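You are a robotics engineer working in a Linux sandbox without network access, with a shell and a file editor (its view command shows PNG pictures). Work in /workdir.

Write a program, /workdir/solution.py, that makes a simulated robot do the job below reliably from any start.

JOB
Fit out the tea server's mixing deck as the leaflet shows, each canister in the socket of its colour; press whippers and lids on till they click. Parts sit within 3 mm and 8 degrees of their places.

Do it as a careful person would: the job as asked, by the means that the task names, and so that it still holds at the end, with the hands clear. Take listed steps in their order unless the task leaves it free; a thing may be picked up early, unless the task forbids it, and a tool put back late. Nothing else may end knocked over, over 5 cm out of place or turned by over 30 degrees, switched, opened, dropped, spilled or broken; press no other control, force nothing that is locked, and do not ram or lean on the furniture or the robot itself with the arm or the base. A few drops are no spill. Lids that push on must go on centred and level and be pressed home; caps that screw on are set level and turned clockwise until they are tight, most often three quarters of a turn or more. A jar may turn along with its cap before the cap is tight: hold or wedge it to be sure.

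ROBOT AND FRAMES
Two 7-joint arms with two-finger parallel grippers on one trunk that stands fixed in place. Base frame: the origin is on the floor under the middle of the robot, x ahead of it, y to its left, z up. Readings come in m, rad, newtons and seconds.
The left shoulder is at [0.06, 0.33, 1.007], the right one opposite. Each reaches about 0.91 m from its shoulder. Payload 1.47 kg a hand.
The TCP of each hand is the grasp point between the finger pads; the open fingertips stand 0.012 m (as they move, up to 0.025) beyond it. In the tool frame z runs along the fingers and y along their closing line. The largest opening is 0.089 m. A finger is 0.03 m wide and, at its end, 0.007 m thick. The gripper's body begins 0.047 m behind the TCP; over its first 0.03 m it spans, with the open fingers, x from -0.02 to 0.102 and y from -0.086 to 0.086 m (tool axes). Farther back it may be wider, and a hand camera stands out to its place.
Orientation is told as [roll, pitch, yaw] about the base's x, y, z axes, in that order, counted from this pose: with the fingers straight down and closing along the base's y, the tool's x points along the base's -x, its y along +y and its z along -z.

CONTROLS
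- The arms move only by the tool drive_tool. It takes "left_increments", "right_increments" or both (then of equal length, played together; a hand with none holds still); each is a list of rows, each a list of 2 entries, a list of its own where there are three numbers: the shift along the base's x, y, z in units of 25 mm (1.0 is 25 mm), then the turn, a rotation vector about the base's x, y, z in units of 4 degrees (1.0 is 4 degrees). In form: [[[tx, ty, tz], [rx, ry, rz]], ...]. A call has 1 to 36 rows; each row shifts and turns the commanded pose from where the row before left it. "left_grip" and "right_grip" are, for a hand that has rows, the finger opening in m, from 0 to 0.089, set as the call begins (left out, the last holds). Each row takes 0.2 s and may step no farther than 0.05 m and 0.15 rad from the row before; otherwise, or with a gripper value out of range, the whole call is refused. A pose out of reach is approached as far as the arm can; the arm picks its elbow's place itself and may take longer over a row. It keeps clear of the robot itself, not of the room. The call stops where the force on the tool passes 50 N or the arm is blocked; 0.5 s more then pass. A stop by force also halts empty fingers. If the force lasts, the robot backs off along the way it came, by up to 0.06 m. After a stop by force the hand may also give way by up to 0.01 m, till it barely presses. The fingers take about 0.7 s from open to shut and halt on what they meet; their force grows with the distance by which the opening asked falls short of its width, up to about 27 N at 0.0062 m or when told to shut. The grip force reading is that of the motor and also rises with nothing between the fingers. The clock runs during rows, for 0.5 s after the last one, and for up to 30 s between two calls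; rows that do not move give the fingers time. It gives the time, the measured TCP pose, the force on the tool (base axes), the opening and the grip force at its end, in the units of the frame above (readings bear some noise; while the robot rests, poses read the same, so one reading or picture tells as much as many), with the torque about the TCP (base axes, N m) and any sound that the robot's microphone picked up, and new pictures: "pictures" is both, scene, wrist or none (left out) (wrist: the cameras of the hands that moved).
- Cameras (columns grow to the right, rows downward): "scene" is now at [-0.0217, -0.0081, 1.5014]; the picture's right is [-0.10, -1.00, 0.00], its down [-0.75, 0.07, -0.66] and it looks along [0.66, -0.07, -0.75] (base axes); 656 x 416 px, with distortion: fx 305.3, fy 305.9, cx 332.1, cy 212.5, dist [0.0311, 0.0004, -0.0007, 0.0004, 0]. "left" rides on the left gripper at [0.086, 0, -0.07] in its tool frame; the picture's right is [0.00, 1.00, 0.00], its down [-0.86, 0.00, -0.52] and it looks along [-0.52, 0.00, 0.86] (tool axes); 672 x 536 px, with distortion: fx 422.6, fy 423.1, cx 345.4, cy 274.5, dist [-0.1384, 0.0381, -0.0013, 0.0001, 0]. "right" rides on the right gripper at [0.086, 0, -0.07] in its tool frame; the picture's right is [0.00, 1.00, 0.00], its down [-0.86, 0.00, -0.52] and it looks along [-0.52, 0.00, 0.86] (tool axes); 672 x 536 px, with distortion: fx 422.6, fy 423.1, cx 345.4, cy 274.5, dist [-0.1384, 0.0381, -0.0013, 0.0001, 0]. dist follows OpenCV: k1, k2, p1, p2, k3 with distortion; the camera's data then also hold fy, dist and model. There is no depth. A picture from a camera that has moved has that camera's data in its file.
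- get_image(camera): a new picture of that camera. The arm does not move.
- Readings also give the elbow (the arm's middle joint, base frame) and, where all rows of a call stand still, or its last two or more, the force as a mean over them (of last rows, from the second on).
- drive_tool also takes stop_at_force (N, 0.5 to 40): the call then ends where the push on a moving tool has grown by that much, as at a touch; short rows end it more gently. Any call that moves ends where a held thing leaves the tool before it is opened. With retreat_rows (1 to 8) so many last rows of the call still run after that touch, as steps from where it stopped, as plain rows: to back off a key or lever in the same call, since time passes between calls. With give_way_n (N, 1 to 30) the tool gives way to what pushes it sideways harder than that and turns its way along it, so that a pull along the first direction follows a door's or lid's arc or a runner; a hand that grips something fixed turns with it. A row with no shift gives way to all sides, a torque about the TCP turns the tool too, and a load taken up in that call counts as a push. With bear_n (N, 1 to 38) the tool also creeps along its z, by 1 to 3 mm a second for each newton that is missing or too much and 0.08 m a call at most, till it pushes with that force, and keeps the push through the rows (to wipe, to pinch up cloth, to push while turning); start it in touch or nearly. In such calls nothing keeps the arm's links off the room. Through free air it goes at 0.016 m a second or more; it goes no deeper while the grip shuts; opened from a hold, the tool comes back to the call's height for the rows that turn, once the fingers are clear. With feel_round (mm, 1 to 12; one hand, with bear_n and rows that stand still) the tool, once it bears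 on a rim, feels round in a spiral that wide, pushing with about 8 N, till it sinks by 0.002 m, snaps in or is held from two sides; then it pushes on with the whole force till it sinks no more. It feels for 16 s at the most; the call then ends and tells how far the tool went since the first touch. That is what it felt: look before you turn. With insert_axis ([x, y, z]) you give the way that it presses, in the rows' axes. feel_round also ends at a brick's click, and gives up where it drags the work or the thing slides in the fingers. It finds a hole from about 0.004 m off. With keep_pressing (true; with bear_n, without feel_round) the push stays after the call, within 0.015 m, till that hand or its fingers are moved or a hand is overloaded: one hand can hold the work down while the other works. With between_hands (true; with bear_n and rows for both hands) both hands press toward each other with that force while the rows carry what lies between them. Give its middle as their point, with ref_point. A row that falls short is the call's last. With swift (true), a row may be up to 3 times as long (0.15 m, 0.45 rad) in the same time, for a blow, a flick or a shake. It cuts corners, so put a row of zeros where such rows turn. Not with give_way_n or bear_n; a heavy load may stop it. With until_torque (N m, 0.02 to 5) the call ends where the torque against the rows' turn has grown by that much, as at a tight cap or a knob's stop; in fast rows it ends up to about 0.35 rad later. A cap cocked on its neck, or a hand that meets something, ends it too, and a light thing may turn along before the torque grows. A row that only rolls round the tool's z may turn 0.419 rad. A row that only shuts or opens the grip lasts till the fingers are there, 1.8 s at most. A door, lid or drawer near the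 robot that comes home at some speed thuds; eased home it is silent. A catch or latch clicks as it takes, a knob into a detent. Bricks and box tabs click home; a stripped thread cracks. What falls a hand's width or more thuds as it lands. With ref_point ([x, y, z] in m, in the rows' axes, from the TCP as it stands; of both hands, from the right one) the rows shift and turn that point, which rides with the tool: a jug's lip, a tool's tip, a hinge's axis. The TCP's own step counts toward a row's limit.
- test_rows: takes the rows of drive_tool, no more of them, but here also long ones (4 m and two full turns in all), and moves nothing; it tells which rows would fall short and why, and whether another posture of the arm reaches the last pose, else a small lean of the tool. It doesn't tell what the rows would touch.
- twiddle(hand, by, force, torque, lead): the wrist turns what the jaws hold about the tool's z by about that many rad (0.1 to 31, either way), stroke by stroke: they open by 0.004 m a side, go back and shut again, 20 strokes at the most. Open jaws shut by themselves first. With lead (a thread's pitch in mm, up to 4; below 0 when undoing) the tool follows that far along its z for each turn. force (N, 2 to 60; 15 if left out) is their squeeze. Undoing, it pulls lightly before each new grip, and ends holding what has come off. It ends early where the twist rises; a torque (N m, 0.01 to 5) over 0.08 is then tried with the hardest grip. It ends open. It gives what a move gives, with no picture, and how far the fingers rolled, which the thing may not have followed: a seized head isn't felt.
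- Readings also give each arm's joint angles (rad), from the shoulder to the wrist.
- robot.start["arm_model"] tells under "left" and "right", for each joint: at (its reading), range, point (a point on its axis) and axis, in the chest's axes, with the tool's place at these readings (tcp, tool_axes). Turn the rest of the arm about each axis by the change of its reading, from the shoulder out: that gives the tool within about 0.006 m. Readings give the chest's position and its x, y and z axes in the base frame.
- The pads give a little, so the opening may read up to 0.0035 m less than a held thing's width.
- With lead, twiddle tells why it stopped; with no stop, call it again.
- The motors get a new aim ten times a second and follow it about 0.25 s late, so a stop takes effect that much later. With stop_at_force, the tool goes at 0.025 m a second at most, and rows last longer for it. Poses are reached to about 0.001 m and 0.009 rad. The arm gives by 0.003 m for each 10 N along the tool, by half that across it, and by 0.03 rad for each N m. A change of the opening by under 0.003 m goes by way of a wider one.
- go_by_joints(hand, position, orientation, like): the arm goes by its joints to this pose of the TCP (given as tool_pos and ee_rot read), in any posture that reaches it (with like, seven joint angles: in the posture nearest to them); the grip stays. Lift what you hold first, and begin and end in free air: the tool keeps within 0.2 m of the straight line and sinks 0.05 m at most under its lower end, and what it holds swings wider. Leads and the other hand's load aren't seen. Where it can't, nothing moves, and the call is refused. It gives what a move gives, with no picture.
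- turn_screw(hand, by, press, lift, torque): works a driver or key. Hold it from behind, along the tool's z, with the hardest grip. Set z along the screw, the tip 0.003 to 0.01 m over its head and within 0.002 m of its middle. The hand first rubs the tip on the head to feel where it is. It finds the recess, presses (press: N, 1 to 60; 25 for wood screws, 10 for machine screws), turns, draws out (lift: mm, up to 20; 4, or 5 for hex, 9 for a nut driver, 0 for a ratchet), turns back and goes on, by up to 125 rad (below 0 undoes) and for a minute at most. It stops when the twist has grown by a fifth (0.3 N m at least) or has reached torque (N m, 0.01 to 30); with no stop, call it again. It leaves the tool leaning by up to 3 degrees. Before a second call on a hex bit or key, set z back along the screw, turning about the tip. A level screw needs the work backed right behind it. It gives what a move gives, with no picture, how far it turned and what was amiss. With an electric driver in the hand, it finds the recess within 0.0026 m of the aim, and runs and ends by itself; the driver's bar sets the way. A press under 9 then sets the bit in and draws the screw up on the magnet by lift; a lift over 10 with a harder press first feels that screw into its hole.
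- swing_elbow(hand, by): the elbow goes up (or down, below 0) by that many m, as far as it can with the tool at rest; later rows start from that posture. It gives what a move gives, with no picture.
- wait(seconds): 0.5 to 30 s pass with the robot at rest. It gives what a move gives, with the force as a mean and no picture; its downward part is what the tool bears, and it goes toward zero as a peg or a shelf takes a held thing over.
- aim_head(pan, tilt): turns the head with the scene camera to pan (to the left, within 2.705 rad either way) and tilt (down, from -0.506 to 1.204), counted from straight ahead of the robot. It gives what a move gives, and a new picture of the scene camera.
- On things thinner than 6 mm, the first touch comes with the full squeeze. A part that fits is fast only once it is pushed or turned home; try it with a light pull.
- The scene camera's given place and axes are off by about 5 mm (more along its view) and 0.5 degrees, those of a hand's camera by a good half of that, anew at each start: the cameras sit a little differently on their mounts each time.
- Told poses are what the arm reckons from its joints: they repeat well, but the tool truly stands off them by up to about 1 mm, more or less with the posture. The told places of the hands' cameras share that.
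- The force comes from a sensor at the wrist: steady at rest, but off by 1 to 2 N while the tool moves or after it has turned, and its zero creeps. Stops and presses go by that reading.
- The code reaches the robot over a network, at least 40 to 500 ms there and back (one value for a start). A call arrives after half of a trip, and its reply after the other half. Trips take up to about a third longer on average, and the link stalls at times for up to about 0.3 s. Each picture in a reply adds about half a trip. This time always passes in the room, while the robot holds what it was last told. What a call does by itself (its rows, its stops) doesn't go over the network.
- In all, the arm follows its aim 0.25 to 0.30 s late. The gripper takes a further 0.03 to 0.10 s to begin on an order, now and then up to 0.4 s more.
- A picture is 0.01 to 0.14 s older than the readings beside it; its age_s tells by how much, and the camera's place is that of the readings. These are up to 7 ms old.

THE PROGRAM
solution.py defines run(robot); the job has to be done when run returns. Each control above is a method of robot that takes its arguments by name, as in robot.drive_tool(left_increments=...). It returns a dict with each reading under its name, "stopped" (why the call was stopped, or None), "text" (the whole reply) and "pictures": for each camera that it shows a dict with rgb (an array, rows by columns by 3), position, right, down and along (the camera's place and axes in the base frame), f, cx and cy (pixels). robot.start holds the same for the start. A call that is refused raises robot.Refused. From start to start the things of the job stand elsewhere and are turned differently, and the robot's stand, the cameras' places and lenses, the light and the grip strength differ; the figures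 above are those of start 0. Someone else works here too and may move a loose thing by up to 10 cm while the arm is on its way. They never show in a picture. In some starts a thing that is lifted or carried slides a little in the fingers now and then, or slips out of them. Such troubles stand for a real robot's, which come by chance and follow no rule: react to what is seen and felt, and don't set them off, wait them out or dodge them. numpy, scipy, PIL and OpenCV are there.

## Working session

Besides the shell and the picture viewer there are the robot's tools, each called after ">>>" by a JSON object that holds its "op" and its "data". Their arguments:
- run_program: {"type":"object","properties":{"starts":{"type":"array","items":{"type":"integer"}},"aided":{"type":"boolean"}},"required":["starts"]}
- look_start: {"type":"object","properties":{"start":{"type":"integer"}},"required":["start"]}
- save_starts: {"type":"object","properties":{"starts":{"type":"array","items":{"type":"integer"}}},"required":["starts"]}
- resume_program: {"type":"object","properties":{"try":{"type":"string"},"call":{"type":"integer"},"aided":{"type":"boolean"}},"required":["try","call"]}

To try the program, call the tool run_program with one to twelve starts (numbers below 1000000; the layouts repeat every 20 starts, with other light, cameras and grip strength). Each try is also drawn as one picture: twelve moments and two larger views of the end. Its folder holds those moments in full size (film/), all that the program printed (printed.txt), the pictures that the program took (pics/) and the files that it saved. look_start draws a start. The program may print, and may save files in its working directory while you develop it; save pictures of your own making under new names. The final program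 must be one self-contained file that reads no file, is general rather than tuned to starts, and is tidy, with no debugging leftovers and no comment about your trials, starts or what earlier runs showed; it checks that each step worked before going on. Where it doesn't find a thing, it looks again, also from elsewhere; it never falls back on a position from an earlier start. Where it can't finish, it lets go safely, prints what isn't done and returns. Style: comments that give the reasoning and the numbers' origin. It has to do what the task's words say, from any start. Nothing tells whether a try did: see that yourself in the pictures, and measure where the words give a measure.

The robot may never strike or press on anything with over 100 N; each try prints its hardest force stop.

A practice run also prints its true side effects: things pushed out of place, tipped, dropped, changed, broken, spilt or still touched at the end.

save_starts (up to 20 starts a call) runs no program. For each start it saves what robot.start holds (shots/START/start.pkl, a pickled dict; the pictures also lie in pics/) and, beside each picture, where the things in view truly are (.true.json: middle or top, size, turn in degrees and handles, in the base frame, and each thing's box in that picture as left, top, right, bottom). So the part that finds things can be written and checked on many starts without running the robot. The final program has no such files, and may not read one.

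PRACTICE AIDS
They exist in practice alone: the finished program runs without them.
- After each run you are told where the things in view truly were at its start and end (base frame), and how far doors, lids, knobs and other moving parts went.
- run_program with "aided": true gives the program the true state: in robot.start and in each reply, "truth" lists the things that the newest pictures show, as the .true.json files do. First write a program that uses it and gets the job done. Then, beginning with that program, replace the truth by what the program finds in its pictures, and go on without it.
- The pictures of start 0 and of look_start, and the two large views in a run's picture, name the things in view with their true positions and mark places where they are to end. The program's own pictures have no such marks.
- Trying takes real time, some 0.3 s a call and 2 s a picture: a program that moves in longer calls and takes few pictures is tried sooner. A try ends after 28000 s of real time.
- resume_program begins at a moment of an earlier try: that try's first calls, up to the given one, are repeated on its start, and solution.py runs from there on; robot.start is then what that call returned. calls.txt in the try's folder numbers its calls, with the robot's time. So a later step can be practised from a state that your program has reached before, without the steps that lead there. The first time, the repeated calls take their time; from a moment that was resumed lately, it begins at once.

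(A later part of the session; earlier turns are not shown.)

```bash
cd /workdir; cat dev/p5_hand.py dev/p6_plan.py
```

```text
# ---------------------------------------------------------------- the hands

class Trouble(Exception):
    """A step did not go as planned; it may be tried again."""


class Stuck(Exception):
    """The job can't go on."""


UPRIGHT = np.diag([1.0, -1.0, -1.0, 1.0])       # fingers down, camera on the far side: the last joint is mid-range
MAX_GAP = 0.089
UPPER_ARM, FOREARM = 0.298, 0.351       # by the arm's model
MOST_TWIST = 0.9                        # rad; reaching across the board with the elbow up takes 0.7 at most


def fingertip(gap):
    """How far the fingertips stand beyond the TCP; they swing on 55 mm links."""
    return np.sqrt(55 ** 2 - (gap / MM / 2 - 9) ** 2) * MM - 30 * MM


@lru_cache(maxsize=None)
def gripper_shape(gap_mm, with_body=True):
    half, tip = gap_mm / 2, fingertip(gap_mm * MM) / MM
    # A finger thickens in steps toward its link: half its width, its thickness, and from how far behind the tip.
    steps = ((15, 2.5, 3), (13, 7, 0), (13, 12, 14), (15, 20, 31), (15, 31, 42), (15, 41.5, 52))
    solids = [Solid([-wide, side * half, tip - 68], [wide, side * (half + thick), tip - back])
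              for side in (1, -1) for wide, thick, back in steps]
    if with_body:       # palm, housing and camera, as the other hand's camera shows them
        solids += [Solid([-24, -54, -77], [24, 54, -47]), Solid([-58, -62, -200], [45, 62, -75]),
                   Solid([45, -47, -125], [103, 47, -57])]
    return Shape(*solids)


def heading_of(tools):
    """Degrees by which tool poses are turned about the vertical from UPRIGHT."""
    return np.degrees(np.arctan2(tools[..., 0, 1], -tools[..., 1, 1]))


def between(start, goal, share):
    """A pose on the straight way from start to goal that doesn't swing the wrist round the back."""
    first, last = heading_of(start), heading_of(goal)
    start_level, goal_level = turn(Z, -first) @ start, turn(Z, -last) @ goal
    pose = turn(Z, first + share * (last - first)) @ nudged(start_level, share * twist_to(start_level, goal_level))
    pose[:3, 3] = start[:3, 3] + share * (goal[:3, 3] - start[:3, 3])
    return pose


class Hand:
    """One arm with its gripper and camera."""
    STILL = [[0, 0, 0], [0, 0, 0]]

    def __init__(self, robot, side):
        self.robot, self.side = robot, side
        self.shoulder = np.array([0.06, 0.33 if side == "left" else -0.33, 1.007])
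        self.home = shift(0.42, 1.45 * self.shoulder[1], 1.03) @ UPRIGHT       # out of the other arm's way
        self.mount = np.eye(4)      # how the camera truly sits, from where it is told to be
        self.part = None            # what the fingers hold,
        self.hold = None            # its pose in the tool's axes,
        self.held_gap = None        # and the opening on it
        self.lost = None            # what slipped out, or was let go without being sure to stand
        self.sounds = []
        self.tried = []             # tool poses that have been tried for the present step
        self.read(robot.start)
        self.aim = self.pose        # the commanded pose, which rows count from

    def read(self, reply):
        self.stopped = reply["stopped"]
        self.pose = shift(*reply[self.side + "_tool_pos"])
        self.pose[:3, :3] = Rotation.from_euler("xyz", reply[self.side + "_ee_rot"]).as_matrix() * [-1, 1, -1]
        self.force = np.array(reply[self.side + "_wrist_force"])
        self.gap = reply[self.side + "_finger_gap"]
        self.joints = reply[self.side + "_joint angles"]
        if reply.get("heard"):
            self.sounds.append(str(reply["heard"]))
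        if self.part:
            self.part.pose = self.pose @ self.hold

    def wrist(self, tools):
        """From the shoulder to the wrist, which the arm's model has 247 mm behind the TCP and 76 mm off its axis."""
        along = tools[..., :3, 2]
        behind = tools[..., :3, 3] - 0.247 * along - self.shoulder
        return behind - 0.076 * unit(behind - along * (behind * along).sum(-1, keepdims=True))

    def spare_reach(self, tools):
        """How much farther the arm could go, till it is straight or comes near the other hand's home."""
        return np.minimum(UPPER_ARM + FOREARM - np.linalg.norm(self.wrist(tools), axis=-1),
                          0.3 + np.sign(self.shoulder[1]) * tools[..., 1, 3])

    def wrist_bend(self, tools):
        """The sine of the angle by which the tool points below the forearm's axis. At 0 the wrist may flip over."""
        wrist = self.wrist(tools)
        length = np.linalg.norm(wrist, axis=-1)
        # With the elbow up; the forearm's axis is 0.22 rad steeper than the line from elbow to wrist.
        at_wrist = np.arccos(np.minimum((FOREARM ** 2 + length ** 2 - UPPER_ARM ** 2) / (2 * FOREARM * length), 1))
        pitch = at_wrist - np.arcsin(wrist[..., 2] / length) + 0.22
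        return -np.sin(pitch) * (unit(wrist[..., :2]) * tools[..., :2, 2]).sum(-1) - np.cos(pitch) * tools[..., 2, 2]

    def ease(self, tool):
        """How well a pose suits the arm, counted like spare reach."""
        return min(self.spare_reach(tool), (self.wrist_bend(tool) - 0.1) / 2)

    def way(self, start, goal, count):
        """Poses on the straight way from start to goal, drawn toward the shoulder where they would be out of reach."""
        poses = np.array([between(start, goal, share) for share in np.linspace(0, 1, count + 1)])
        spare = self.spare_reach(poses)
        lacking = np.maximum(min(spare[0], spare[-1], 0.015) - spare, 0)
        poses[:, :2, 3] += 1.1 * lacking[:, None] * unit(self.shoulder[:2] - poses[:, :2, 3])
        return poses

    @property
    def twist(self):
        """With the elbow up the third and fifth joint read about 0. If they run off, others soon reach their ends."""
        return max(abs(self.joints[2]), abs(self.joints[4]))

    def unfold(self):
        """Go home with the elbow up and all joints well inside their ranges."""
        for lower in (0, 0.02, 0.04, 0.06):     # where the robot finds no way, it may find one to a place nearby
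            with suppress(self.robot.Refused):
                self.read(self.robot.go_by_joints(hand=self.side, position=(self.home[:3, 3] - lower * Z).tolist(),
                                                  orientation=[0, 0, np.pi], like=[-0.4, -0.2, 0, 2.2, 0, 1.3, -0.4]))
                self.aim = self.pose
                return

    def drive(self, rows, gap=None, **options):
        """Play rows. Fingers that have closed further on the way have lost their part."""
        if gap is not None:
            options[self.side + "_grip"] = float(np.clip(gap, 0, MAX_GAP))
        for first in range(0, len(rows), 36):
            self.read(self.robot.drive_tool(**{self.side + "_increments": rows[first:first + 36]}, **options))
            if self.part and self.gap < self.held_gap - 4 * MM:
                self.lost, self.part = self.part, None
                self.aim = self.pose
                raise Trouble(f"the {self.lost.kind.name} slipped out of the {self.side} hand")
            if self.stopped:
                break

    def move(self, *goals, step=0.035, **options):
        """Go straight from goal to goal; tells whether the tool got there."""
        rows, at = [], self.aim
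        for goal in goals:
            swing = (abs(heading_of(goal) - heading_of(at))
                     + lean_of(inverse(turn(Z, -heading_of(at)) @ at) @ turn(Z, -heading_of(goal)) @ goal))
            count = int(max(np.linalg.norm(goal[:3, 3] - at[:3, 3]) / step, swing / 7)) + 1     # a row may turn by 8.6
            poses = self.way(at, goal, count)
            twists = [twist_to(a, b) for a, b in zip(poses, poses[1:])]
            rows += [[(twist[:3] / 0.025).tolist(), (np.degrees(twist[3:]) / 4).tolist()] for twist in twists]
            rows.append(self.STILL)     # the arm lags its aim and would cut the corner
            at = goal
        self.drive(rows[:-1], **options)
        loaded = np.linalg.norm(self.force) > 3
        if self.stopped or (self.miss(at) > 4 * MM and not loaded):
            self.aim = self.pose        # a call that ends early takes the commanded pose back to the tool
            return False
        # The servos end about 0.5 mm off, anew each time, so one reading corrects the aim only by a part.
        self.aim = at if loaded else nudged(at, 0.25 * twist_to(at, self.pose))
        return True

    def go(self, *goals, **options):
        if not self.move(*goals, **options):
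            raise Trouble(f"the {self.side} hand did not get there ({self.stopped or 'out of reach'})")

    def rise(self, height):
        return self.move(shift(z=height) @ self.aim, step=0.02)

    def miss(self, goal):
        """How far the tool is from goal; a turn counts as the way of a point 40 mm out."""
        twist = twist_to(self.pose, goal)
        return np.linalg.norm(twist[:3]) + 0.04 * np.linalg.norm(twist[3:])

    def set_gap(self, gap):
        self.drive([self.STILL], gap)

    def bodies(self, tool):
        """The hand and what it holds, with the tool at that pose."""
        held = [(self.part.kind.shape, tool @ self.hold)] if self.part else []
        return [(gripper_shape(round(self.gap / MM)), tool)] + held

    def look(self):
        picture = self.robot.get_image(camera=self.side)["pictures"][self.side]
        fingers = gripper_shape(round(self.gap / MM), with_body=False)
        # A finger's rounded end shows about 1 mm beyond its measured tip.
        view = View(picture, told_camera(picture) @ self.mount, [(fingers, self.pose @ shift(z=1 * MM))])
        keep_look(self, view)  #DBG
        return view


# ---------------------------------------------------------------- planning

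RELAY_COST = 4.0        # setting a part down on the way counts as much as a tool leaning by 48 degrees
PICK_ROOMS, PLACE_ROOM = (11 * MM, 7 * MM, 4 * MM), 3 * MM      # how far each finger stands off the part
RESCUE_ROOMS = (9 * MM, 5 * MM, 3 * MM)


def cheapest(costs, most=None):
    """The indices of the finite costs, lowest first."""
    order = np.argsort(costs, axis=None)[:np.isfinite(costs).sum()][:most]
    return list(zip(*np.unravel_index(order, costs.shape)))


def way_out(tool):
    """The way that open fingers leave a part: as near straight up as the pads let them."""
    return unit(Z - tool[2, 1] * tool[:3, 1])


def has_room(obstacles, tool, gap, margin):
    """Whether the open hand can come down to tool."""
    shape = gripper_shape(round(gap / MM))
    return all(are_apart([(shape, shift(*up * MM * way_out(tool)) @ tool)], obstacles, margin) for up in (0, 15, 35))


def widest_gap(obstacles, tool, width, rooms, margin):
    return next((width + 2 * room for room in rooms if has_room(obstacles, tool, width + 2 * room, margin)), None)


def can_release(bench, part, goal, tool, width, margin=1.2 * MM):
    """Whether the fingers can open and leave once the part is at goal."""
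    gap, itself = width + 2 * PLACE_ROOM, [(part.kind.shape, goal)]
    return has_room(bench.obstacles(part), tool, gap, margin) and has_room(itself, tool, gap, -1 * MM)


def board_places(bench):
    """Poses all over the board."""
    return [bench.board @ shift(x, y) for x, y in grid(span(BOARD[0] / MM - 30, 34), span(BOARD[1] / MM - 40, 36))]


def free_spots(bench, part):
    """Poses in which the part could stand on the board, well clear of the other things."""
    poses = (place @ turn(Z, yaw) for place in board_places(bench) for yaw in range(0, part.kind.period or 1, 45))
    return [pose for pose in poses if are_apart([(part.kind.shape, pose)], bench.things(part), 20 * MM)]


def equivalents(kind, pose):
    """The poses in which the part looks the same."""
    return [pose @ turn(Z, angle) for angle in np.arange(0, 360, kind.period or 22.5)]


def nearest_equivalent(kind, pose, present):
    angle = yaw_of(inverse(pose) @ present)
    return pose @ turn(Z, angle - wrapped(angle, kind.period) if kind.period else angle)


@lru_cache(maxsize=None)
def grips_of(kind):
    """Ways to hold a standing part: the tool's poses in the part's axes, the widths held and a cost for each."""
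    found = []
    pad = grid(np.arange(-12, 13, 2), [0], -np.arange(1, 40, 2))
    for rank, floor in enumerate(kind.floors):
        for tilt in range(-10, 46, 5):
            lean = turn(Y, -tilt) @ UPRIGHT
            height = (floor + 13 * abs(np.sin(np.radians(tilt)))) * MM      # a finger's end is 26 mm wide
            touching = apply(shift(z=height) @ lean, pad)
            middle = touching[touching[:, 2] < kind.height * MM, 0].mean()
            for count, yaw in enumerate(kind.flats):
                width = kind.widths[count % len(kind.widths)] * MM
                grip = turn(Z, yaw) @ shift(-middle, 0, height) @ lean @ shift(z=-fingertip(width))
                if has_room([(kind.shape, np.eye(4))], grip, width + 2 * PICK_ROOMS[-1], 2.5 * MM):
                    found.append((grip, width, 0.5 * rank))
    return [np.array(column) for column in zip(*found)]


@lru_cache(maxsize=None)
def odd_grips_of(kind):
    """Ways to hold a part from any side, given as by grips_of. Small patches and long levers cost more."""
    found = []
    pad = grid(np.arange(-12, 13, 2), [0], -np.arange(0.5, 36, 1))
    step = max(2.5, kind.height / 12)
    for count, yaw in enumerate(kind.flats):
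        for low, high, *width in kind.waists:
            width = (width or [kind.widths[count % len(kind.widths)]])[0] * MM
            half = 4 * MM if len(kind.widths) == 1 else 24 * MM       # of the face that a pad meets
            for tilt in range(0, 360, 10):
                lean = turn(Y, -tilt) @ UPRIGHT
                tips = grid(span(15, 5), [0], np.arange(low - 10, high + 10, step))
                points = tips[:, None] + apply(lean, pad)
                touching = (np.abs(points[..., 0]) < half) & (points[..., 2] > low * MM) & (points[..., 2] < high * MM)
                for tip, patch, touches in zip(tips, points, touching):
                    if touches.sum() >= 7:
                        lever = np.linalg.norm(patch[touches].mean(0) - Z * kind.height * MM / 2)
                        found.append((turn(Z, yaw) @ shift(*tip) @ lean @ shift(z=-fingertip(width)), width,
                                      90 / touches.sum() + lever / (12 * MM)))
    return [np.array(column) for column in zip(*found)]


def strain(hand, tools):
    """How awkward tool poses are for the arm; infinite where it can't take them and rise from there."""
    spare = hand.spare_reach(shift(z=0.04) @ tools)
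    heading = np.abs(heading_of(tools))
    tilt = np.degrees(np.arctan2(tools[..., 2, 0], -tools[..., 2, 2]))      # a little gives the camera a better view
    roll = np.degrees(np.arcsin(np.clip(tools[..., 2, 1], -1, 1)))
    cost = ((heading / 50) ** 2 + ((tilt - 12) / 18) ** 2 + (roll / 15) ** 2
            + (np.maximum(0.025 - spare, 0) / 0.012) ** 2 + (np.maximum(0.15 - hand.wrist_bend(tools), 0) / 0.15) ** 2)
    for tried in hand.tried:        # what failed once is tried from a different angle
        same = (tools[..., :3, :3] * tried[:3, :3]).sum((-1, -2)) > 1 + 2 * np.cos(np.radians(8))
        cost = cost + 1.0 * (same & (np.linalg.norm(tools[..., :3, 3] - tried[:3, 3], axis=-1) < 0.05))
    return np.where((spare > 0.006) & (heading < 125) & (tilt > -46) & (tilt < 56) & (np.abs(roll) < 48), cost, np.inf)


@dataclass
class Leg:
    """One pick and put."""
    part: Part
    hand: Hand
    grip: np.ndarray    # the tool's pose in the part's axes
    width: float
    gap: float          # opening for the approach
    goal: np.ndarray
    cost: float
    is_last: bool = True


def leg_costs(hands, kind, start, goals):
    """Costs by hand, goal and grip, with no regard to obstacles."""
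    grips, _, grip_costs = grips_of(kind)
    way = 3 * np.linalg.norm(goals[0, :3, 3] - start[:3, 3])
    return np.array([way + grip_costs + strain(hand, start @ grips) + strain(hand, goals[:, None] @ grips)
                     for hand in hands])


def plan_leg(bench, hands, part, start, goal):
    """The cheapest way to take the part at start and put it at goal, or None."""
    grips, widths, _ = grips_of(part.kind)
    goals = np.array(equivalents(part.kind, goal))
    costs = leg_costs(hands, part.kind, start, goals)
    obstacles, gaps, blocked = bench.obstacles(part) + [(part.kind.shape, start)], {}, set()
    for h, e, g in cheapest(costs):
        if g not in gaps:
            gaps[g] = widest_gap(obstacles, start @ grips[g], widths[g], PICK_ROOMS, 2.5 * MM)
        tool = goals[e] @ grips[g]
        key = tuple(tool.round(3).flat)
        if gaps[g] is None or key in blocked:
            continue
        if can_release(bench, part, goals[e], tool, widths[g]):
            return Leg(part, hands[h], grips[g], widths[g], gaps[g], goals[e], costs[h, e, g])
        blocked.add(key)
    return None


def plan_relay(bench, hands, part, seat):
    """The first of two legs, by way of a free spot where another grip or the other hand takes over; or None."""
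    seats, best = np.array(equivalents(part.kind, seat)), None
    bounds = [(leg_costs(hands, part.kind, part.pose, np.array(equivalents(part.kind, spot))).min()
               + leg_costs(hands, part.kind, spot, seats).min(), spot) for spot in free_spots(bench, part)]
    for bound, spot in sorted(bounds, key=lambda entry: entry[0])[:60]:
        if RELAY_COST + bound >= (best.cost - 1 if best else np.inf):
            break
        first = plan_leg(bench, hands, part, part.pose, spot)
        second = first and plan_leg(bench, hands, part, spot, seat)
        if second and (not best or RELAY_COST + first.cost + second.cost < best.cost):
            best = first
            best.cost, best.is_last = RELAY_COST + first.cost + second.cost, False
    return best


def lean_cost(leans):
    """Let go within 25 degrees of upright, a part settles on its foot.

    Failing that it is laid on its side for another go; much beyond 90 degrees a flat part would fall on its head.
    """
    return np.where(leans < 25, (leans / 8) ** 2, 25 + np.abs(leans - 90) / 3 + 2 * np.maximum(leans - 96, 0))


def plan_rest(bench, hand, part, hold, width):
    """The pose in which to let go of a held part, on a free spot and as upright as can be; and its cost."""
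    shape, poses = part.kind.shape, []
    for heading in span(120, 15):
        for tilt in range(-45, 56, 5):
            pose = turn(Z, heading) @ turn(Y, -tilt) @ UPRIGHT @ hold
            poses.append(shift(*-apply(pose, shape.bounds.middle)[:2], -apply(pose, shape.skeleton)[:, 2].min()) @ pose)
    places = np.array([place[:3, 3] for place in board_places(bench)])
    others = bench.things(part)
    # The more room there is round a place, the likelier a part that leans or lies there can be taken again.
    crowding = 3 * np.linalg.norm(places - part.pose[:3, 3], axis=1) + 1.5 * ~bench.is_on_board(places, -50 * MM)
    for margin, weight in ((38, 1e3), (60, 1.5), (80, 0.7), (110, 0.5)):
        crowding += weight * np.any([other.is_near(at, places + 15 * MM * Z, margin * MM) for other, at in others], 0)
    for stray in bench.strays():
        crowding += 10 * (stray is not part) * (np.linalg.norm(places - stray.pose[:3, 3], axis=1) < 0.15)
    goals = np.array([shift(*place) @ poses for place in places])
    leans = np.degrees(np.arccos(goals[..., 2, 2].clip(-1, 1)))
    # A standing part is best left with its spout or chute toward the robot, as it is to be fitted. A lying one is
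    # easiest to stand up with its top toward the robot: the fingers can then start out pointing forward.
    facing = np.where(leans < 25, (part.kind.period == 360) * 2 * (1 - goals[..., 0, 0]), 8 * (1 + goals[..., 0, 2]))
    costs = crowding[:, None] + lean_cost(leans) + facing + strain(hand, goals @ inverse(hold))
    for index in cheapest(costs, 1500):
        goal = goals[index]
        if are_apart([(shape, goal)], others, 20 * MM) and can_release(bench, part, goal, goal @ inverse(hold), width):
            return goal, costs[index]
    return None, np.inf


def rescue_options(bench, hands, part):
    """Hands and grips for a part that lies anyhow, best first, each with its cost and the parts in its way."""
    grips, widths, grip_costs = odd_grips_of(part.kind)
    tools = part.pose @ grips
    # The tool's tilt at which the part would stand upright tells how far it will still lean at best.
    upright = np.degrees(np.arctan2(grips[:, 2, 0], -grips[:, 2, 2]))
    leans = np.abs(upright - upright.clip(-35, 50))
    grip_costs = (grip_costs + lean_cost(np.where(leans < 25, leans, np.maximum(leans, 90)))
                  + np.maximum(np.abs(upright.clip(-35, 50) - 12) - 20, 0) / 8)
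    lowest = tools[:, 2, 3] + fingertip(widths) * tools[:, 2, 2] - 13 * MM * np.abs(tools[:, 2, 0])
    grip_costs[lowest <= bench.level - 9 * MM] = np.inf     # the fingers would be in the table
    costs = np.array([strain(hand, tools) for hand in hands]) + grip_costs
    which, costs = costs.argmin(0), costs.min(0)
    picks = np.array([g for g, in cheapest(costs, 5000)], int)
    if not len(picks):
        return []
    # A first sifting, with some points of the hand only.
    clouds = np.array([apply(tools[g], gripper_shape(round(widths[g] / MM) + 6).sketch) for g in picks])
    movable = [other for other in bench.parts if other is not part and not bench.is_pinned(other)]
    blocked = np.any([shape.is_near(pose, clouds, 1.2 * MM).any(1) for shape, pose in bench.obstacles(*movable)], 0)
    lifted = [(part.kind.shape, shift(z=up * MM) @ part.pose) for up in range(6, 80, 6)]
    in_way = np.array([other.kind.shape.is_near(other.pose, clouds, 1.5 * MM).any(1)
                       | (not are_apart(lifted, [(other.kind.shape, other.pose)], -3 * MM)) for other in movable])
    costs = np.where(blocked, np.inf, costs[picks] + 30 * in_way.sum(0))
    return [(hands[which[picks[k]]], grips[picks[k]], widths[picks[k]], costs[k],
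             [other for other, is_in_way in zip(movable, in_way[:, k]) if is_in_way]) for k, in cheapest(costs, 500)]


def plan_rescue(bench, hands, part, depth=2):
    """A leg that takes a part, however it lies, to a free spot, or else takes away what hems it in; or None."""
    legs, tried = [], []
    for hand, grip, width, cost, in_way in rescue_options(bench, hands, part):
        if legs and (in_way or len(legs) >= 15 or lean_of(legs[-1].goal) < 25):
            break
        if not are_apart([(gripper_shape(round(width / MM) + 3), grip)], [(part.kind.shape, np.eye(4))], 0):
            continue
        gap = widest_gap(bench.obstacles(*in_way), part.pose @ grip, width, RESCUE_ROOMS, 1.5 * MM)
        if gap and not in_way:
            goal, rest_cost = plan_rest(bench, hand, part, inverse(grip), width)
            if goal is not None:
                legs.append(Leg(part, hand, grip, width, gap, goal, cost + rest_cost, is_last=False))
        elif gap and depth and in_way[0] not in tried:
            tried.append(in_way[0])
            if leg := plan_rescue(bench, hands, in_way[0], depth - 1):
                return leg
    return min(legs, key=lambda leg: leg.cost, default=None)


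def plan(bench, hands, parts, seat):
    """The next leg that brings one of the parts toward the seat, or None."""
    legs = [leg for part in parts if (leg := plan_leg(bench, hands, part, part.pose, seat))]
    if not any(leg.cost < RELAY_COST + 1 for leg in legs):
        legs += [leg for part in parts if (leg := plan_relay(bench, hands, part, seat))]
    return min(legs, key=lambda leg: leg.cost, default=None)
```

```bash
cd /workdir; sed -n 1,260p dev/p7_job.py
```

```text
# ---------------------------------------------------------------- the job

MOST_TROUBLES, MOST_STEPS = 20, 110     # with no trouble the job takes 20 steps


class Job:
    def __init__(self, robot):
        self.robot = robot
        self.hands = [Hand(robot, "left"), Hand(robot, "right")]
        self.hand = self.hands[0]       # the one at work; the other waits at home
        self.bench = None
        self.socket_hues = None
        self.is_inspected = True        # not after a step of the leaflet, or after anything may have fallen
        STATE["job"] = self  #DBG

    # ------------------------------------------------------------ moving

    def park(self):
        """Bring the hand home, in the posture from which it reaches out best."""
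        hand = self.hand
        if hand.twist > MOST_TWIST:     # a joint at its end would turn the tool off its way, so it first gets clear
            hand.rise(max(self.bench.level + 0.23 - hand.pose[2, 3], 0))
        self.travel(hand.home, must_arrive=False)
        if hand.twist > 0.25:
            note("unfold", hand.joints)  #DBG
            hand.unfold()
            note("unfolded", hand.joints)  #DBG

    def use(self, hand):
        if hand is not self.hand or hand.twist > MOST_TWIST:
            self.park()
        self.hand = hand
        return hand

    def above(self, tool, margin):
        """The lowest pose straight over tool at which the hand and what it holds are clear of everything."""
        for up in np.arange(0, 0.25, 2 * MM):
            if self.bench.is_clear(self.hand.bodies(shift(z=up) @ tool), margin, self.hand.part):
                return shift(z=up) @ tool
        raise Trouble("there is no room above")

    def travel(self, goal, must_arrive=True, **options):
        """Rise as far as needed, go over, and come down to goal."""
        hand = self.hand
        count = int(hand.miss(goal) / 0.012) + 1
        margin = 12 * MM if hand.part else 8 * MM       # a part may sag in the fingers on the way
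        for height in min(hand.aim[2, 3], goal[2, 3]) + np.arange(0, 0.3, 4 * MM):
            start, end = (shift(z=max(height - pose[2, 3], 0)) @ pose for pose in (hand.aim, goal))
            if all(self.bench.is_clear(hand.bodies(tool), margin, hand.part) for tool in hand.way(start, end, count)):
                break
        else:
            raise Trouble("there is no free way")
        stops = [pose for pose, low in ((start, hand.aim), (end, goal)) if pose[2, 3] > low[2, 3] + MM]
        (hand.go if must_arrive else hand.move)(*stops, goal, step=0.025 if hand.part else 0.04, **options)

    def lookout(self, x, y, z, yaw, tilt):
        """A tool pose over a point that is given in the board's axes (mm)."""
        return shift(*apply(self.bench.board, np.array([x, y, z]) * MM)) @ turn(Z, yaw) @ turn(Y, -tilt) @ UPRIGHT

    # ------------------------------------------------------------ looking

    def locate_deck(self):
        """The head shows roughly where the deck is; a hand's camera has to bear that out."""
        for pan in (0, 0.4, -0.4):
            picture = self.robot.aim_head(pan=pan, tilt=0.85)["pictures"]["scene"]
            # The bench is of the usual height, 0.75 m; the close looks then measure it.
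            guesses = [turn(Z, np.degrees(pan)) @ shift(0.65, 0, 0.75) @ turn(Z, angle) for angle in span(15, 3)]
            guess = search(View(picture, told_camera(picture)), DECK, guesses, grid(span(220, 4), span(220, 4), [0]))[0]
            self.bench = Bench(guess)
            note("head", self.bench.deck)  #DBG
            self.travel(self.lookout(-45, 20, 200, 0, 30))
            fit = find_deck(self.hand.look(), guess, 28, 2, span(4, 1), span(20, 4))
            note("deck", fit.share, fit.pose)  #DBG
            if fit.share > 0.8:
                self.bench = Bench(levelled(fit.pose, fit.pose[2, 3]))
                return
            self.travel(self.hand.home)
        raise Trouble("the deck is not to be seen")

    def calibrate_cameras(self):
        """Look at the deck from several sides. That shows how the cameras truly sit, and the sockets' hues."""
        sightings, hues = [], []
        socket_floor = Shape(Solid([-24, -20, -5], [24, 20, 1]))
        stands = ((-10, 170, 0, 30), (-15, 150, -45, 20), (-45, 135, 0, 0), (-35, 135, 60, 15), (0, 130, 20, 38))
        for which, mirror in enumerate((-1, 1)):
            self.use(self.hands[which])
            for x, z, yaw, tilt in stands:
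                self.travel(self.lookout(x, -20 * mirror, z, mirror * yaw, tilt), gap=MAX_GAP)
                view = self.hand.look()
                fit = find_deck(view, self.bench.deck, 14, 1.5, [0], span(14, 2))
                note("deck", fit.share, fit.pose)  #DBG
                if fit.share > 0.85:
                    sightings.append((which, view.pose, fit.pose))
                    seen = Bench(fit.pose)
                    colours = Colours(view, seen)
                    hues.append([colours.hue(socket_floor, seen.seat(CANISTER, lane)) for lane in range(len(LANES))])
            if sum(sighting[0] == which for sighting in sightings) < 3:
                self.travel(self.hand.home)
                raise Trouble("the deck is not to be seen")
        deck, mounts = calibrate(sightings)
        self.bench = Bench(deck)
        for hand, mount in zip(self.hands, mounts):
            hand.mount = mount
        self.socket_hues = np.nanmedian(hues, axis=0)
        note("calibrated", self.bench.deck, *[twist_to(np.eye(4), m) * 1e3 for m in mounts], self.socket_hues)  #DBG

    def survey(self, tool):
        """A picture from that tool pose or near it, taken by the hand that gets there best."""
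        hand = self.use(max(self.hands, key=lambda hand: hand.ease(tool) + 0.04 * (hand is self.hand)))
        self.travel(tool, must_arrive=False, gap=MAX_GAP)
        return hand.look()

    def review(self, view, share):
        """Follow the loose parts that the picture shows well; forget any that fit worse than share, and tell so."""
        gone = []
        for part in self.bench.parts:
            if part.lane is None and self.bench.stands(part.pose):
                others = self.bench.things(part)
                if judge(view, part.kind.shape, part.pose, others).shown > 0.55:
                    fit = refit(view, part.kind.shape, part.pose, others)
                    if fit.share > 0.85:
                        part.pose = levelled(fit.pose, part.pose[2, 3])
                    elif fit.share < share:
                        note("gone", part.kind.name, fit.share, fit.shown, part.pose)  #DBG
                        gone.append(part)
        self.bench.parts = [part for part in self.bench.parts if part not in gone]
        return bool(gone)

    def examine(self, point):
        """Look at a place from four sides for missing parts, however they lie."""
        bench, views = self.bench, []
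        target = shift(*point[:2], bench.level + 35 * MM)
        # The camera looks back at 31 degrees to the fingers, so tilted far they show the near side.
        for heading, *tilts in ((0, 45, 10, -5), (70, 0, 50, 5), (0, 0, 30, 5), (-70, 0, 50, 5)):
            tools = [target @ turn(Z, heading) @ turn(Y, -tilt) @ UPRIGHT @ shift(z=-0.12 / np.cos(np.radians(tilt)))
                     for tilt in range(*tilts)]
            tools = [tool for tool in tools if max(hand.ease(tool) for hand in self.hands) > 0.015]
            if tools:
                views.append(self.survey(self.above(tools[0], 25 * MM)))
        note("examine", point * 1e3, len(views))  #DBG
        note_truth(self, self.bench.missing_kinds()[0])  #DBG
        for kind in bench.missing_kinds() if len(views) > 1 else []:
            while bench.missing(kind) and (pose := find_fallen(views, bench, kind, point)) is not None:
                hue = np.nanmedian([Colours(view, bench).hue(kind.shape, pose) for view in views])
                bench.parts.append(Part(kind, levelled(pose, bench.level) if bench.stands(pose) else pose, hue))

    def take_stock(self, near=None, closely=False):
        """Look round from above until every part is known; after trouble, at near first and from more sides."""
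        bench, examined = self.bench, []
        # The first three pictures cover the board; the others show it, and the table beside it, from elsewhere.
        places = [(-75, -250), (-75, 250), (-40, 0),
                  (-130, -150), (-130, 150), (-20, -380), (-20, 380), (-150, -330), (-150, 330)]
        if near is not None:
            x, y, _ = apply(inverse(bench.board), near) / MM
            places.sort(key=lambda place: np.hypot(place[0] + 45 - x, place[1] - y))
            places.insert(0, (min(x - 45, -30), y))
        for place in places:
            view = self.survey(self.lookout(*place, 230, 0, 27))
            self.review(view, 0.52)
            count = len(bench.parts)
            doubts = find_parts(view, bench) + [near]
            if closely:     # from straight above a funnel or a lid looks much the same upside down
                doubts = [part.pose[:3, 3] for part in bench.parts[count:]] + doubts
                del bench.parts[count:]
            if place is places[-1]:     # a grey part hardly shows on the grey deck
                doubts += [apply(bench.deck, [x * MM, y * MM, 0]) for x in (RING_X, SOCKET_X) for y in LANES]
            for point in doubts if near is not None else []:
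                if bench.missing_kinds() and all(np.linalg.norm((point - other)[:2]) > 45 * MM for other in examined):
                    examined.append(point)
                    self.examine(point)
            if not bench.missing_kinds():
                return
        reason = "not to be found: " + ", ".join(kind.name for kind in bench.missing_kinds())
        raise Trouble(reason) if near is None else Stuck(reason)

    def resight(self, view, part):
        """Correct the pose of a loose part from a close picture."""
        fit = refit(view, part.kind.shape, part.pose, self.bench.things(part))
        note("resight", fit.share, fit.shown, twist_to(part.pose, fit.pose)[[0, 1, 2, 5]] * 1e3)  #DBG
        stands = self.bench.stands(part.pose)
        if fit.share > 0.72:
            part.pose = levelled(fit.pose, part.pose[2, 3]) if stands else fit.pose
        elif (stands and fit.shown > 0.45) or (fit.share < 0.5 and fit.shown > 0.3):
            self.bench.parts.remove(part)
            raise Trouble(f"the {part.kind.name} is no longer where it was")

    def sight_hold(self, view):
        """Measure anew how the part sits in the fingers."""
        hand, part = self.hand, self.hand.part
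        fit, has_slid = fit_held(view, part.kind.shape, hand.pose, hand.hold, hand.gap)
        note("hold", fit.share, fit.shown, twist_to(hand.hold, inverse(hand.pose) @ fit.pose) * 1e3)  #DBG
        if fit.share < 0.6:
            raise Trouble(f"it is not clear how the {part.kind.name} sits in the fingers")
        part.pose, hand.hold = fit.pose, inverse(hand.pose) @ fit.pose
        if has_slid:
            raise Trouble(f"the {part.kind.name} has slid in the fingers")

    def sight_seat(self, view, kind, lane):
        """The place for a part, by what it goes onto as this picture shows it."""
        carrier = kind.carrier and self.bench.fitted(kind.carrier, lane)
        shape, pose = (carrier.kind.shape, carrier.pose) if carrier else (DECK, self.bench.deck)
        others, seat = [thing for thing in self.bench.things() if thing[1] is not pose], self.bench.seat(kind, lane)
        fit = refit(view, shape, pose, others, reach=5)
        note("seat", fit.share, fit.shown, twist_to(pose, fit.pose)[[0, 1, 2, 5]] * 1e3)  #DBG
        if fit.share < 0.65:
            raise Trouble(f"the place for the {kind.name} is not to be seen")
        if carrier:
            carrier.pose = levelled(fit.pose, pose[2, 3])
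        else:
            self.bench.move_deck(levelled(fit.pose, pose[2, 3]))
        # Near the place the fit is at its best, so it counts there, with the lean that it shows taken out.
        seat = fit.pose @ inverse(pose) @ seat
        return levelled(seat, (seat[2, 3] + self.bench.seat(kind, lane)[2, 3]) / 2)

    def check_seat(self, view, part, lane):
        """A part counts as fitted once it has clicked, or a picture shows it in its place with the fingers off it."""
        seat = nearest_equivalent(part.kind, self.bench.seat(part.kind, lane), part.pose)
        fit = refit(view, part.kind.shape, seat, self.bench.things(part), reach=2.2)
        note("check", fit.share, fit.shown, twist_to(seat, fit.pose) * 1e3)  #DBG
        if fit.share < 0.6 and not part.kind.clicks:
            self.bench.parts.remove(part)
            raise Trouble(f"the {part.kind.name} is not in its place")
        part.pose, part.lane = levelled(fit.pose, seat[2, 3]), lane

    def inspect(self):
        """From straight above spouts and chutes show too. What is amiss, and can still be taken off, is done again."""
        bench, amiss = self.bench, []
        view = self.survey(self.lookout(-125, 0, 215, 0, 30))
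        deck = follow_deck(view, bench)
        note("inspect deck", deck.share, deck.shown, twist_to(bench.deck, deck.pose) * 1e3)  #DBG
        if deck.share < 0.65:
            raise Trouble("the deck is not to be seen")
        bench.move_deck(levelled(deck.pose, bench.level))
        self.is_inspected = True
        for part in bench.load:
            if not bench.is_pinned(part):
                shape, others = part.kind.shape, bench.things(part)
                seat = bench.seat(part.kind, part.lane)
                poses = [seat @ turn(Z, angle) for angle in span(14 if part.kind is BOWL else 0, 2)]
                starts = search(view, shape, poses, grid(span(2.5, 0.5), span(2.5, 0.5), [0]), others, most=400)
                fit = best_fit(view, shape, starts[:3] + [part.pose], RESTING, others, reaches=(3, 2, 2))
                turned = wrapped(yaw_of(fit.pose) - yaw_of(bench.deck)) if part.kind.period else 0
                note("inspect", part.kind.name, part.lane, fit.share, fit.shown, turned, twist_to(part.pose, fit.pose)[:3] * 1e3)  #DBG
                if fit.shown > 0.25 and fit.share < 0.5:
                    amiss.append(part)
                elif fit.share > 0.7:
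                    part.pose = levelled(fit.pose, seat[2, 3])
                    part.lane = part.lane if abs(turned) < MOST_TURN else None
        bench.parts = [part for part in bench.parts if part not in amiss]
        if amiss:
            raise Trouble("a part is not in its place")

    # ------------------------------------------------------------ handling

    def pick(self, leg):
        """Take a part. It is measured from above, and again between the open fingers, as it may have been moved."""
        hand, part = self.use(leg.hand), leg.part
        tool = part.pose @ leg.grip
```

```bash
cd /workdir; sed -n 261,500p dev/p7_job.py; cat dev/p9_debug.py
```

```text
        hand.tried += [tool, leg.goal @ leg.grip]
        out, fingers = way_out(tool), gripper_shape(round(leg.width / MM), with_body=False)
        depth = (apply(part.pose, part.kind.shape.skeleton) @ out).max() - (apply(tool, fingers.skeleton) @ out).min()
        self.travel(self.above(shift(*(depth + 22 * MM) * out) @ tool, 9 * MM), gap=leg.gap)
        view = hand.look()
        self.resight(view, part)
        if self.review(view, 0.4):
            raise Trouble("something has been moved")
        tool = part.pose @ leg.grip
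        hand.go(shift(*(depth + 15 * MM) * out) @ tool, tool, step=0.005, stop_at_force=5)
        self.resight(hand.look(), part)
        # Asking for 8 mm less than the width gives the full squeeze, yet shows when the part slips out.
        hand.set_gap(leg.width - 8 * MM)
        note("grip", hand.gap * 1e3, hand.force)  #DBG
        if abs(hand.gap - leg.width) > 3.5 * MM:
            hand.set_gap(leg.gap)
            raise Trouble(f"the fingers did not close on the {part.kind.name}")
        hand.part, hand.hold, hand.held_gap = part, inverse(hand.pose) @ part.pose, hand.gap
        hand.hold[1, 3] = inverse(leg.grip)[1, 3]       # the fingers centre it

    def let_go(self):
        hand = self.hand
        part, hand.part = hand.part, None
        hand.set_gap(hand.gap + 2 * PLACE_ROOM)
        hand.move(self.above(hand.aim, 14 * MM), step=0.02)
        return part

    def tool_for(self, goal):
        """The tool pose that puts the held part at goal, or None if the hand can't take it."""
        hand = self.hand
        tool = goal @ inverse(hand.hold)
        fits = np.isfinite(strain(hand, tool)) and can_release(self.bench, hand.part, goal, tool, hand.gap, -1 * MM)
        return tool if fits else None

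    def line_up(self, lane, goal):
        """Hover at the part's place and measure both in one picture. Gives the tool pose that seats the part."""
        hand, kind = self.hand, self.hand.part.kind
        tool, back = goal @ inverse(hand.hold), shift(*-kind.stand_off * MM * self.bench.deck[:3, 0])
        for _ in range(4):
            self.travel(self.above(back @ self.above(tool, 13 * MM), 13 * MM))
            view = hand.look()
            self.sight_hold(view)
            tool = self.tool_for(nearest_equivalent(kind, self.sight_seat(view, kind, lane), hand.part.pose))
            if tool is None:
                break
            if hand.miss(shift(z=hand.pose[2, 3] - tool[2, 3]) @ back @ tool) < 4 * MM:
                return tool
        raise Trouble(f"the {kind.name} has slid too far in the fingers")

    def push_home(self, tool):
        """Go straight down until the part is home; tells whether it is."""
        hand, kind = self.hand, self.hand.part.kind
        hand.sounds.clear()
        over = shift(z=hand.aim[2, 3] - tool[2, 3]) @ tool
        if not hand.move(over, shift(z=(kind.lead + 3) * MM) @ tool, step=0.005, stop_at_force=4):
            return False
        for force in (6, 12, 19, 27) if kind.clicks else (6, 9):
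            # The arm gives 0.3 mm for each newton, so the aim lies that much below the place.
            hand.move(shift(z=-(1 + 0.3 * force) * MM) @ tool, step=0.002 if force < 10 else 0.001, stop_at_force=force)
            short = hand.pose[2, 3] - tool[2, 3]
            note("push", force, twist_to(tool, hand.pose)[:3] * 1e3, hand.force, hand.sounds)  #DBG
            if any("snap" in sound for sound in hand.sounds) if kind.clicks else short < 2.8 * MM:
                return True
            if short > (kind.lead - 1.5) * MM:      # it stands on a rim, not in the lead-in
                break
        return False

    def insert(self, lane, goal):
        """Put the held part into its place; where it catches, lift it and measure again."""
        hand, part = self.hand, self.hand.part
        for _ in range(3):
            tool = self.line_up(lane, goal)
            goal = tool @ hand.hold
            if self.push_home(tool):
                if hand.force[2] > 1:       # ease the push, so that the hand doesn't lurch when it opens
                    hand.move(shift(z=min(hand.pose[2, 3] - hand.aim[2, 3], 8 * MM)) @ hand.aim)
                self.let_go()
                return self.check_seat(hand.look(), part, lane)
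            hand.move(self.above(hand.aim, 13 * MM), step=0.004)
        raise Trouble(f"the {part.kind.name} does not go in")

    def lower(self, tool):
        """Put the held part on the board and let go."""
        over = shift(z=self.hand.aim[2, 3] - tool[2, 3]) @ tool
        self.hand.move(over, shift(z=-10 * MM) @ tool, step=0.0025, stop_at_force=3)
        return self.let_go()

    def set_down(self, goal):
        """Stand the held part on the board, for another grip to take over."""
        self.travel(self.above(goal @ inverse(self.hand.hold), 14 * MM))
        self.sight_hold(self.hand.look())
        tool = self.tool_for(goal)
        if tool is None:
            raise Trouble(f"the {self.hand.part.kind.name} has slid too far in the fingers")
        part = self.lower(tool)
        part.pose = levelled(part.pose, self.bench.level)

    def put_aside(self, goal=None):
        """Set the held part on a free spot, as upright as the hand can get it. How it settles has to be seen anew."""
        hand = self.hand
        if goal is None:
            goal, _ = plan_rest(self.bench, hand, hand.part, hand.hold, hand.gap)
        if goal is None:
            raise Stuck(f"there is no place to put the {hand.part.kind.name} down")
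        tool = goal @ inverse(hand.hold)
        hand.tried.append(tool)
        note("aside", goal, tool)  #DBG
        self.travel(self.above(tool, 20 * MM))
        hand.lost = self.lower(tool)

    # ------------------------------------------------------------ the whole

    def recover(self):
        """After any trouble: empty the hand, get clear, and see where everything is."""
        hand = self.hand
        may_have_fallen = bool(hand.part or hand.lost)
        if hand.part:
            self.use(hand)
            self.put_aside()
        if hand.lost in self.bench.parts:
            self.bench.parts.remove(hand.lost)
        hand.lost, near = None, hand.pose[:3, 3]
        self.is_inspected &= not may_have_fallen
        hand.rise(max(self.bench.level + 0.14 - near[2], 0))
        self.take_stock(near, closely=may_have_fallen or len(hand.tried) > 2)
        for kind, lane in self.steps_left():        # what has dropped right into its place may stay there
            for part in self.candidates(kind, lane):
                if not kind.clicks and self.bench.is_seated(part, lane):
                    part.pose, part.lane = levelled(part.pose, self.bench.seat(kind, lane)[2, 3]), lane

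    def rescue(self, part):
        """Bring a fallen part nearer to standing on the board."""
        leg = plan_rescue(self.bench, self.hands, part)
        if leg is None:
            raise Stuck(f"there is no way to take hold of the fallen {part.kind.name}")
        note("== rescue", leg.part.kind.name, leg.hand.side, leg.cost, leg.gap * 1e3, leg.part.pose @ leg.grip, leg.goal @ leg.grip, leg.goal)  #DBG
        self.pick(leg)
        leg.part.lane = None
        self.put_aside(leg.goal)
        self.recover()

    def candidates(self, kind, lane):
        """The loose parts that may go into a lane."""
        parts = [part for part in self.bench.parts if part.kind is kind]
        if kind is CANISTER:        # in the order of their hues, canisters and sockets pair off
            rank = np.sum(self.socket_hues < self.socket_hues[lane])
            parts = [sorted(parts, key=lambda part: part.hue)[rank]]
        return [part for part in parts if part.lane is None]

    def steps_left(self):
        """Far lanes come first, so that parts are not carried over those already fitted."""
        return [(kind, lane) for kind in LEAFLET_ORDER for lane in ((2, 1, 0) if kind in (CANISTER, LID) else (0, 1, 2))
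                if not (self.bench and self.bench.fitted(kind, lane))]

    def do_step(self, kind, lane):
        """Bring a part to its place, or one leg nearer to it."""
        if flip(self, kind, lane): return  #DBG
        bench, parts = self.bench, self.candidates(kind, lane)
        canister = bench.fitted(CANISTER, lane)
        if kind is FUNNEL and canister and not bench.is_pinned(canister):
            return self.rescue(canister)        # its chute stands over the funnel's place
        leg = plan(bench, self.hands, parts, bench.seat(kind, lane))
        if leg is None:
            return self.rescue(parts[0])        # it stands hemmed in
        note("==", kind.name, lane, leg.hand.side, leg.cost, leg.gap * 1e3, leg.part.pose @ leg.grip, leg.goal @ leg.grip)  #DBG
        self.pick(leg)
        stage(self, kind, lane)  #DBG
        if leg.is_last:
            self.insert(lane, leg.goal)
        else:
            self.set_down(leg.goal)
        # A whipper's click is proof enough; the other kinds get a look once all three are in.
        self.is_inspected = kind is WHIPPER or any(other is kind for other, _ in self.steps_left())

    def advance(self):
        """Do the next thing that needs doing."""
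        if strays := self.bench.strays():
            self.rescue(strays[0])
        elif not self.is_inspected:
            return self.inspect()
        else:
            self.do_step(*self.steps_left()[0])
        for hand in self.hands:
            hand.tried.clear()

    def get_bearings(self):
        self.locate_deck()
        self.calibrate_cameras()
        self.take_stock()

    def work(self):
        for hand in self.hands:
            hand.unfold()
        step, troubles = self.get_bearings, 0
        for _ in range(MOST_STEPS):
            try:
                step()
                if self.is_inspected and not self.steps_left():
                    return
                step = self.advance
            except Trouble as trouble:
                print("Trouble:", trouble)
                note("TROUBLE", trouble)  #DBG
                step, troubles = self.get_bearings if self.socket_hues is None else self.recover, troubles + 1
                if troubles > MOST_TROUBLES:
                    break
        raise Stuck("too much has gone wrong")

    def withdraw(self):
        """Leave nothing in the fingers, and the hand clear of everything."""
        hand = self.hand
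        if hand.part:
            try:
                self.put_aside()
            except (Stuck, Trouble):
                if hand.part:
                    self.lower(shift(z=self.bench.level - hand.part.pose[2, 3]) @ hand.aim)
        hand.rise(max(hand.home[2, 3] - hand.pose[2, 3], 0))
        hand.move(hand.home)


def run(robot):
    robot = Recorder(robot)  #DBG
    job = Job(robot)
    for action in (job.work, job.withdraw):
        try:
            action()
        except (Stuck, Trouble, robot.Refused) as reason:
            print("Stopped:", reason)
    left = ", ".join(f"{kind.name} {lane + 1}" for kind, lane in job.steps_left())
    print(f"Not done (counted from the left): {left}" if left else "All parts are fitted.")


import pickle, time
LOG = open("log.txt", "w")
CALLS = [0, 0.0]
STATE = dict(job=None, truth={}, n=dict(left=0, right=0, scene=0))
def note(*a):
    out = []
    for v in a:
        if isinstance(v, np.ndarray) and v.shape == (4, 4):
            if v[2, 2] < -0.3 and abs(v[2, 1]) < .3: out.append(f"<{v[0,3]*1e3:.0f} {v[1,3]*1e3:.0f} {v[2,3]*1e3:.0f} h{heading_of(v):.0f} t{180-lean_of(v):.0f}>")
            else: out.append(f"<{v[0,3]*1e3:.1f} {v[1,3]*1e3:.1f} {v[2,3]*1e3:.1f} y{yaw_of(v):.1f} l{lean_of(v):.1f}>")
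        elif isinstance(v, np.ndarray): out.append("[" + " ".join(f"{x:.1f}" for x in v.flat) + "]")
        elif isinstance(v, (float, np.floating)): out.append(f"{v:.2f}")
        else: out.append(str(v))
    print(f"{CALLS[0]:3d} {CALLS[1]:4.0f}", *out, file=LOG, flush=True)
STAGING = True
RNG = np.random.default_rng()
PLAN = {k: int(RNG.integers(3)) for k in (WHIPPER, CANISTER) if RNG.random() < 0.5}
FLIPS = {k: int(RNG.integers(3)) for k in (BOWL, FUNNEL, LID) if RNG.random() < (0.35 if k is BOWL else 0.7)}
def flip(job, kind, lane):
    if not (STAGING and FLIPS.get(kind) == lane): return False
    del FLIPS[kind]; bench = job.bench
    F = shift(z=kind.height * MM / 2) @ turn(X, 180) @ shift(z=-kind.height * MM / 2)
    for _ in range(3):
        leg = None
        for part in bench.strays() or job.candidates(kind, lane):
            if lean_of(part.pose) > 150: return True
            true = part.pose; part.pose = true @ F
            leg = plan_rescue(bench, job.hands, part, 0); part.pose = true
            if leg: break
        if not leg: break
        leg.grip = F @ leg.grip; leg.goal = leg.goal @ inverse(F)
        note("STAGED flip", kind.name, leg.hand.side, part.pose @ leg.grip, leg.goal @ leg.grip, lean_of(leg.goal))
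        job.pick(leg); job.put_aside(leg.goal); job.recover()
        for hand in job.hands: hand.tried.clear()
    return True
def stage(job, kind, lane):
    if STAGING and PLAN.get(kind) == lane:
        del PLAN[kind]; STATE["armed"] = True
def note_truth(job, kind):
    if STATE.get("aided"):
        T = [t for t in STATE["last"].get("truth") or [] if kind.name in t["name"].split()[-1]]
        note("TRUE", *[f"{t['centre']} y{t['yaw']+90:.0f} t{t['tilt']} z{t['foot_top_z']}" for t in T])
def keep_look(hand, view):
    job = STATE["job"]; b = job.bench
    e = dict(call=CALLS[0], side=hand.side, n=STATE["n"][hand.side] - 1, pic={k: v for k, v in view.picture.items() if k != "rgb"}, cam=view.pose, tool=hand.pose, gap=hand.gap, deck=b.deck, parts=[(p.kind.name, p.pose, p.lane) for p in b.parts], index=b.parts.index(hand.part) if hand.part in b.parts else None, truth=STATE["last"].get("truth"))
    pickle.dump(e, STATE["looks"]); STATE["looks"].flush()
class Recorder:
    def __init__(s, robot):
        s.robot, s.start, s.Refused = robot, robot.start, robot.Refused
        STATE["aided"] = bool(robot.start.get("truth")); STATE["looks"] = open("looks.pkl", "wb")
        s.file = open("replies.pkl", "wb"); s.keep("start", {}, robot.start)
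    def keep(s, name, kw, r):
        STATE["last"] = r
        for c in r.get("pictures", {}): STATE["n"][c] += 1
        r = dict(r); r["pictures"] = {k: {a: b for a, b in p.items() if a != "rgb"} for k, p in r.get("pictures", {}).items()}
        pickle.dump((name, kw, r), s.file); s.file.flush()
    def __getattr__(s, name):
        def call(**kw):
            if name == "drive_tool" and STATE.pop("armed", False):
                hand = STATE["job"].hand; key, grip = hand.side + "_increments", hand.side + "_grip"
                rows = kw[key]; k = int(RNG.integers(min(2, len(rows)), len(rows) + 1)); tip = RNG.random() < 0.15
                extra = [[[0, 0, 0.2], [float(a), float(b), 0]] for a, b in [RNG.uniform([-1.2, -1.9], [1.2, 0])] * 5] if tip else []
                note("STAGED", hand.part.kind.name, k, len(rows), tip)
                call(**{key: rows[:k] + extra})
                call(**{key: (rows[k:k + 2] if not tip else []) + [Hand.STILL] * 2, grip: min(hand.gap + RNG.uniform(0.004, 0.02), MAX_GAP)})
                back = [[[0, 0, 0], [-v for v in row[1]]] for row in extra]
                call(**{key: [[[0, 0, 0.6], [0, 0, 0]]] * 2 + back})
                return call(**{key: [Hand.STILL], grip: hand.held_gap - 0.008})
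            r = getattr(s.robot, name)(**kw); CALLS[0] += 1; CALLS[1] = r.get("time_s", CALLS[1]); s.keep(name, kw, r)
            if r.get("heard") or (r.get("stopped") and "as much as was asked" not in r["stopped"]): note("!!", r.get("heard"), (r.get("stopped") or "")[:160])
            return r
        return call
KINDS = {"mixing bowl": BOWL, "blue funnel": FUNNEL, "yellow whipper": WHIPPER, "canister lid": LID}
def true_part(t):
    k = KINDS.get(t["name"], CANISTER)
    return Part(k, shift(*t["centre"][:2], .75) @ turn(Z, t["yaw"] + 90) @ shift({BOWL: .009, CANISTER: .0255}.get(k, 0)))
```

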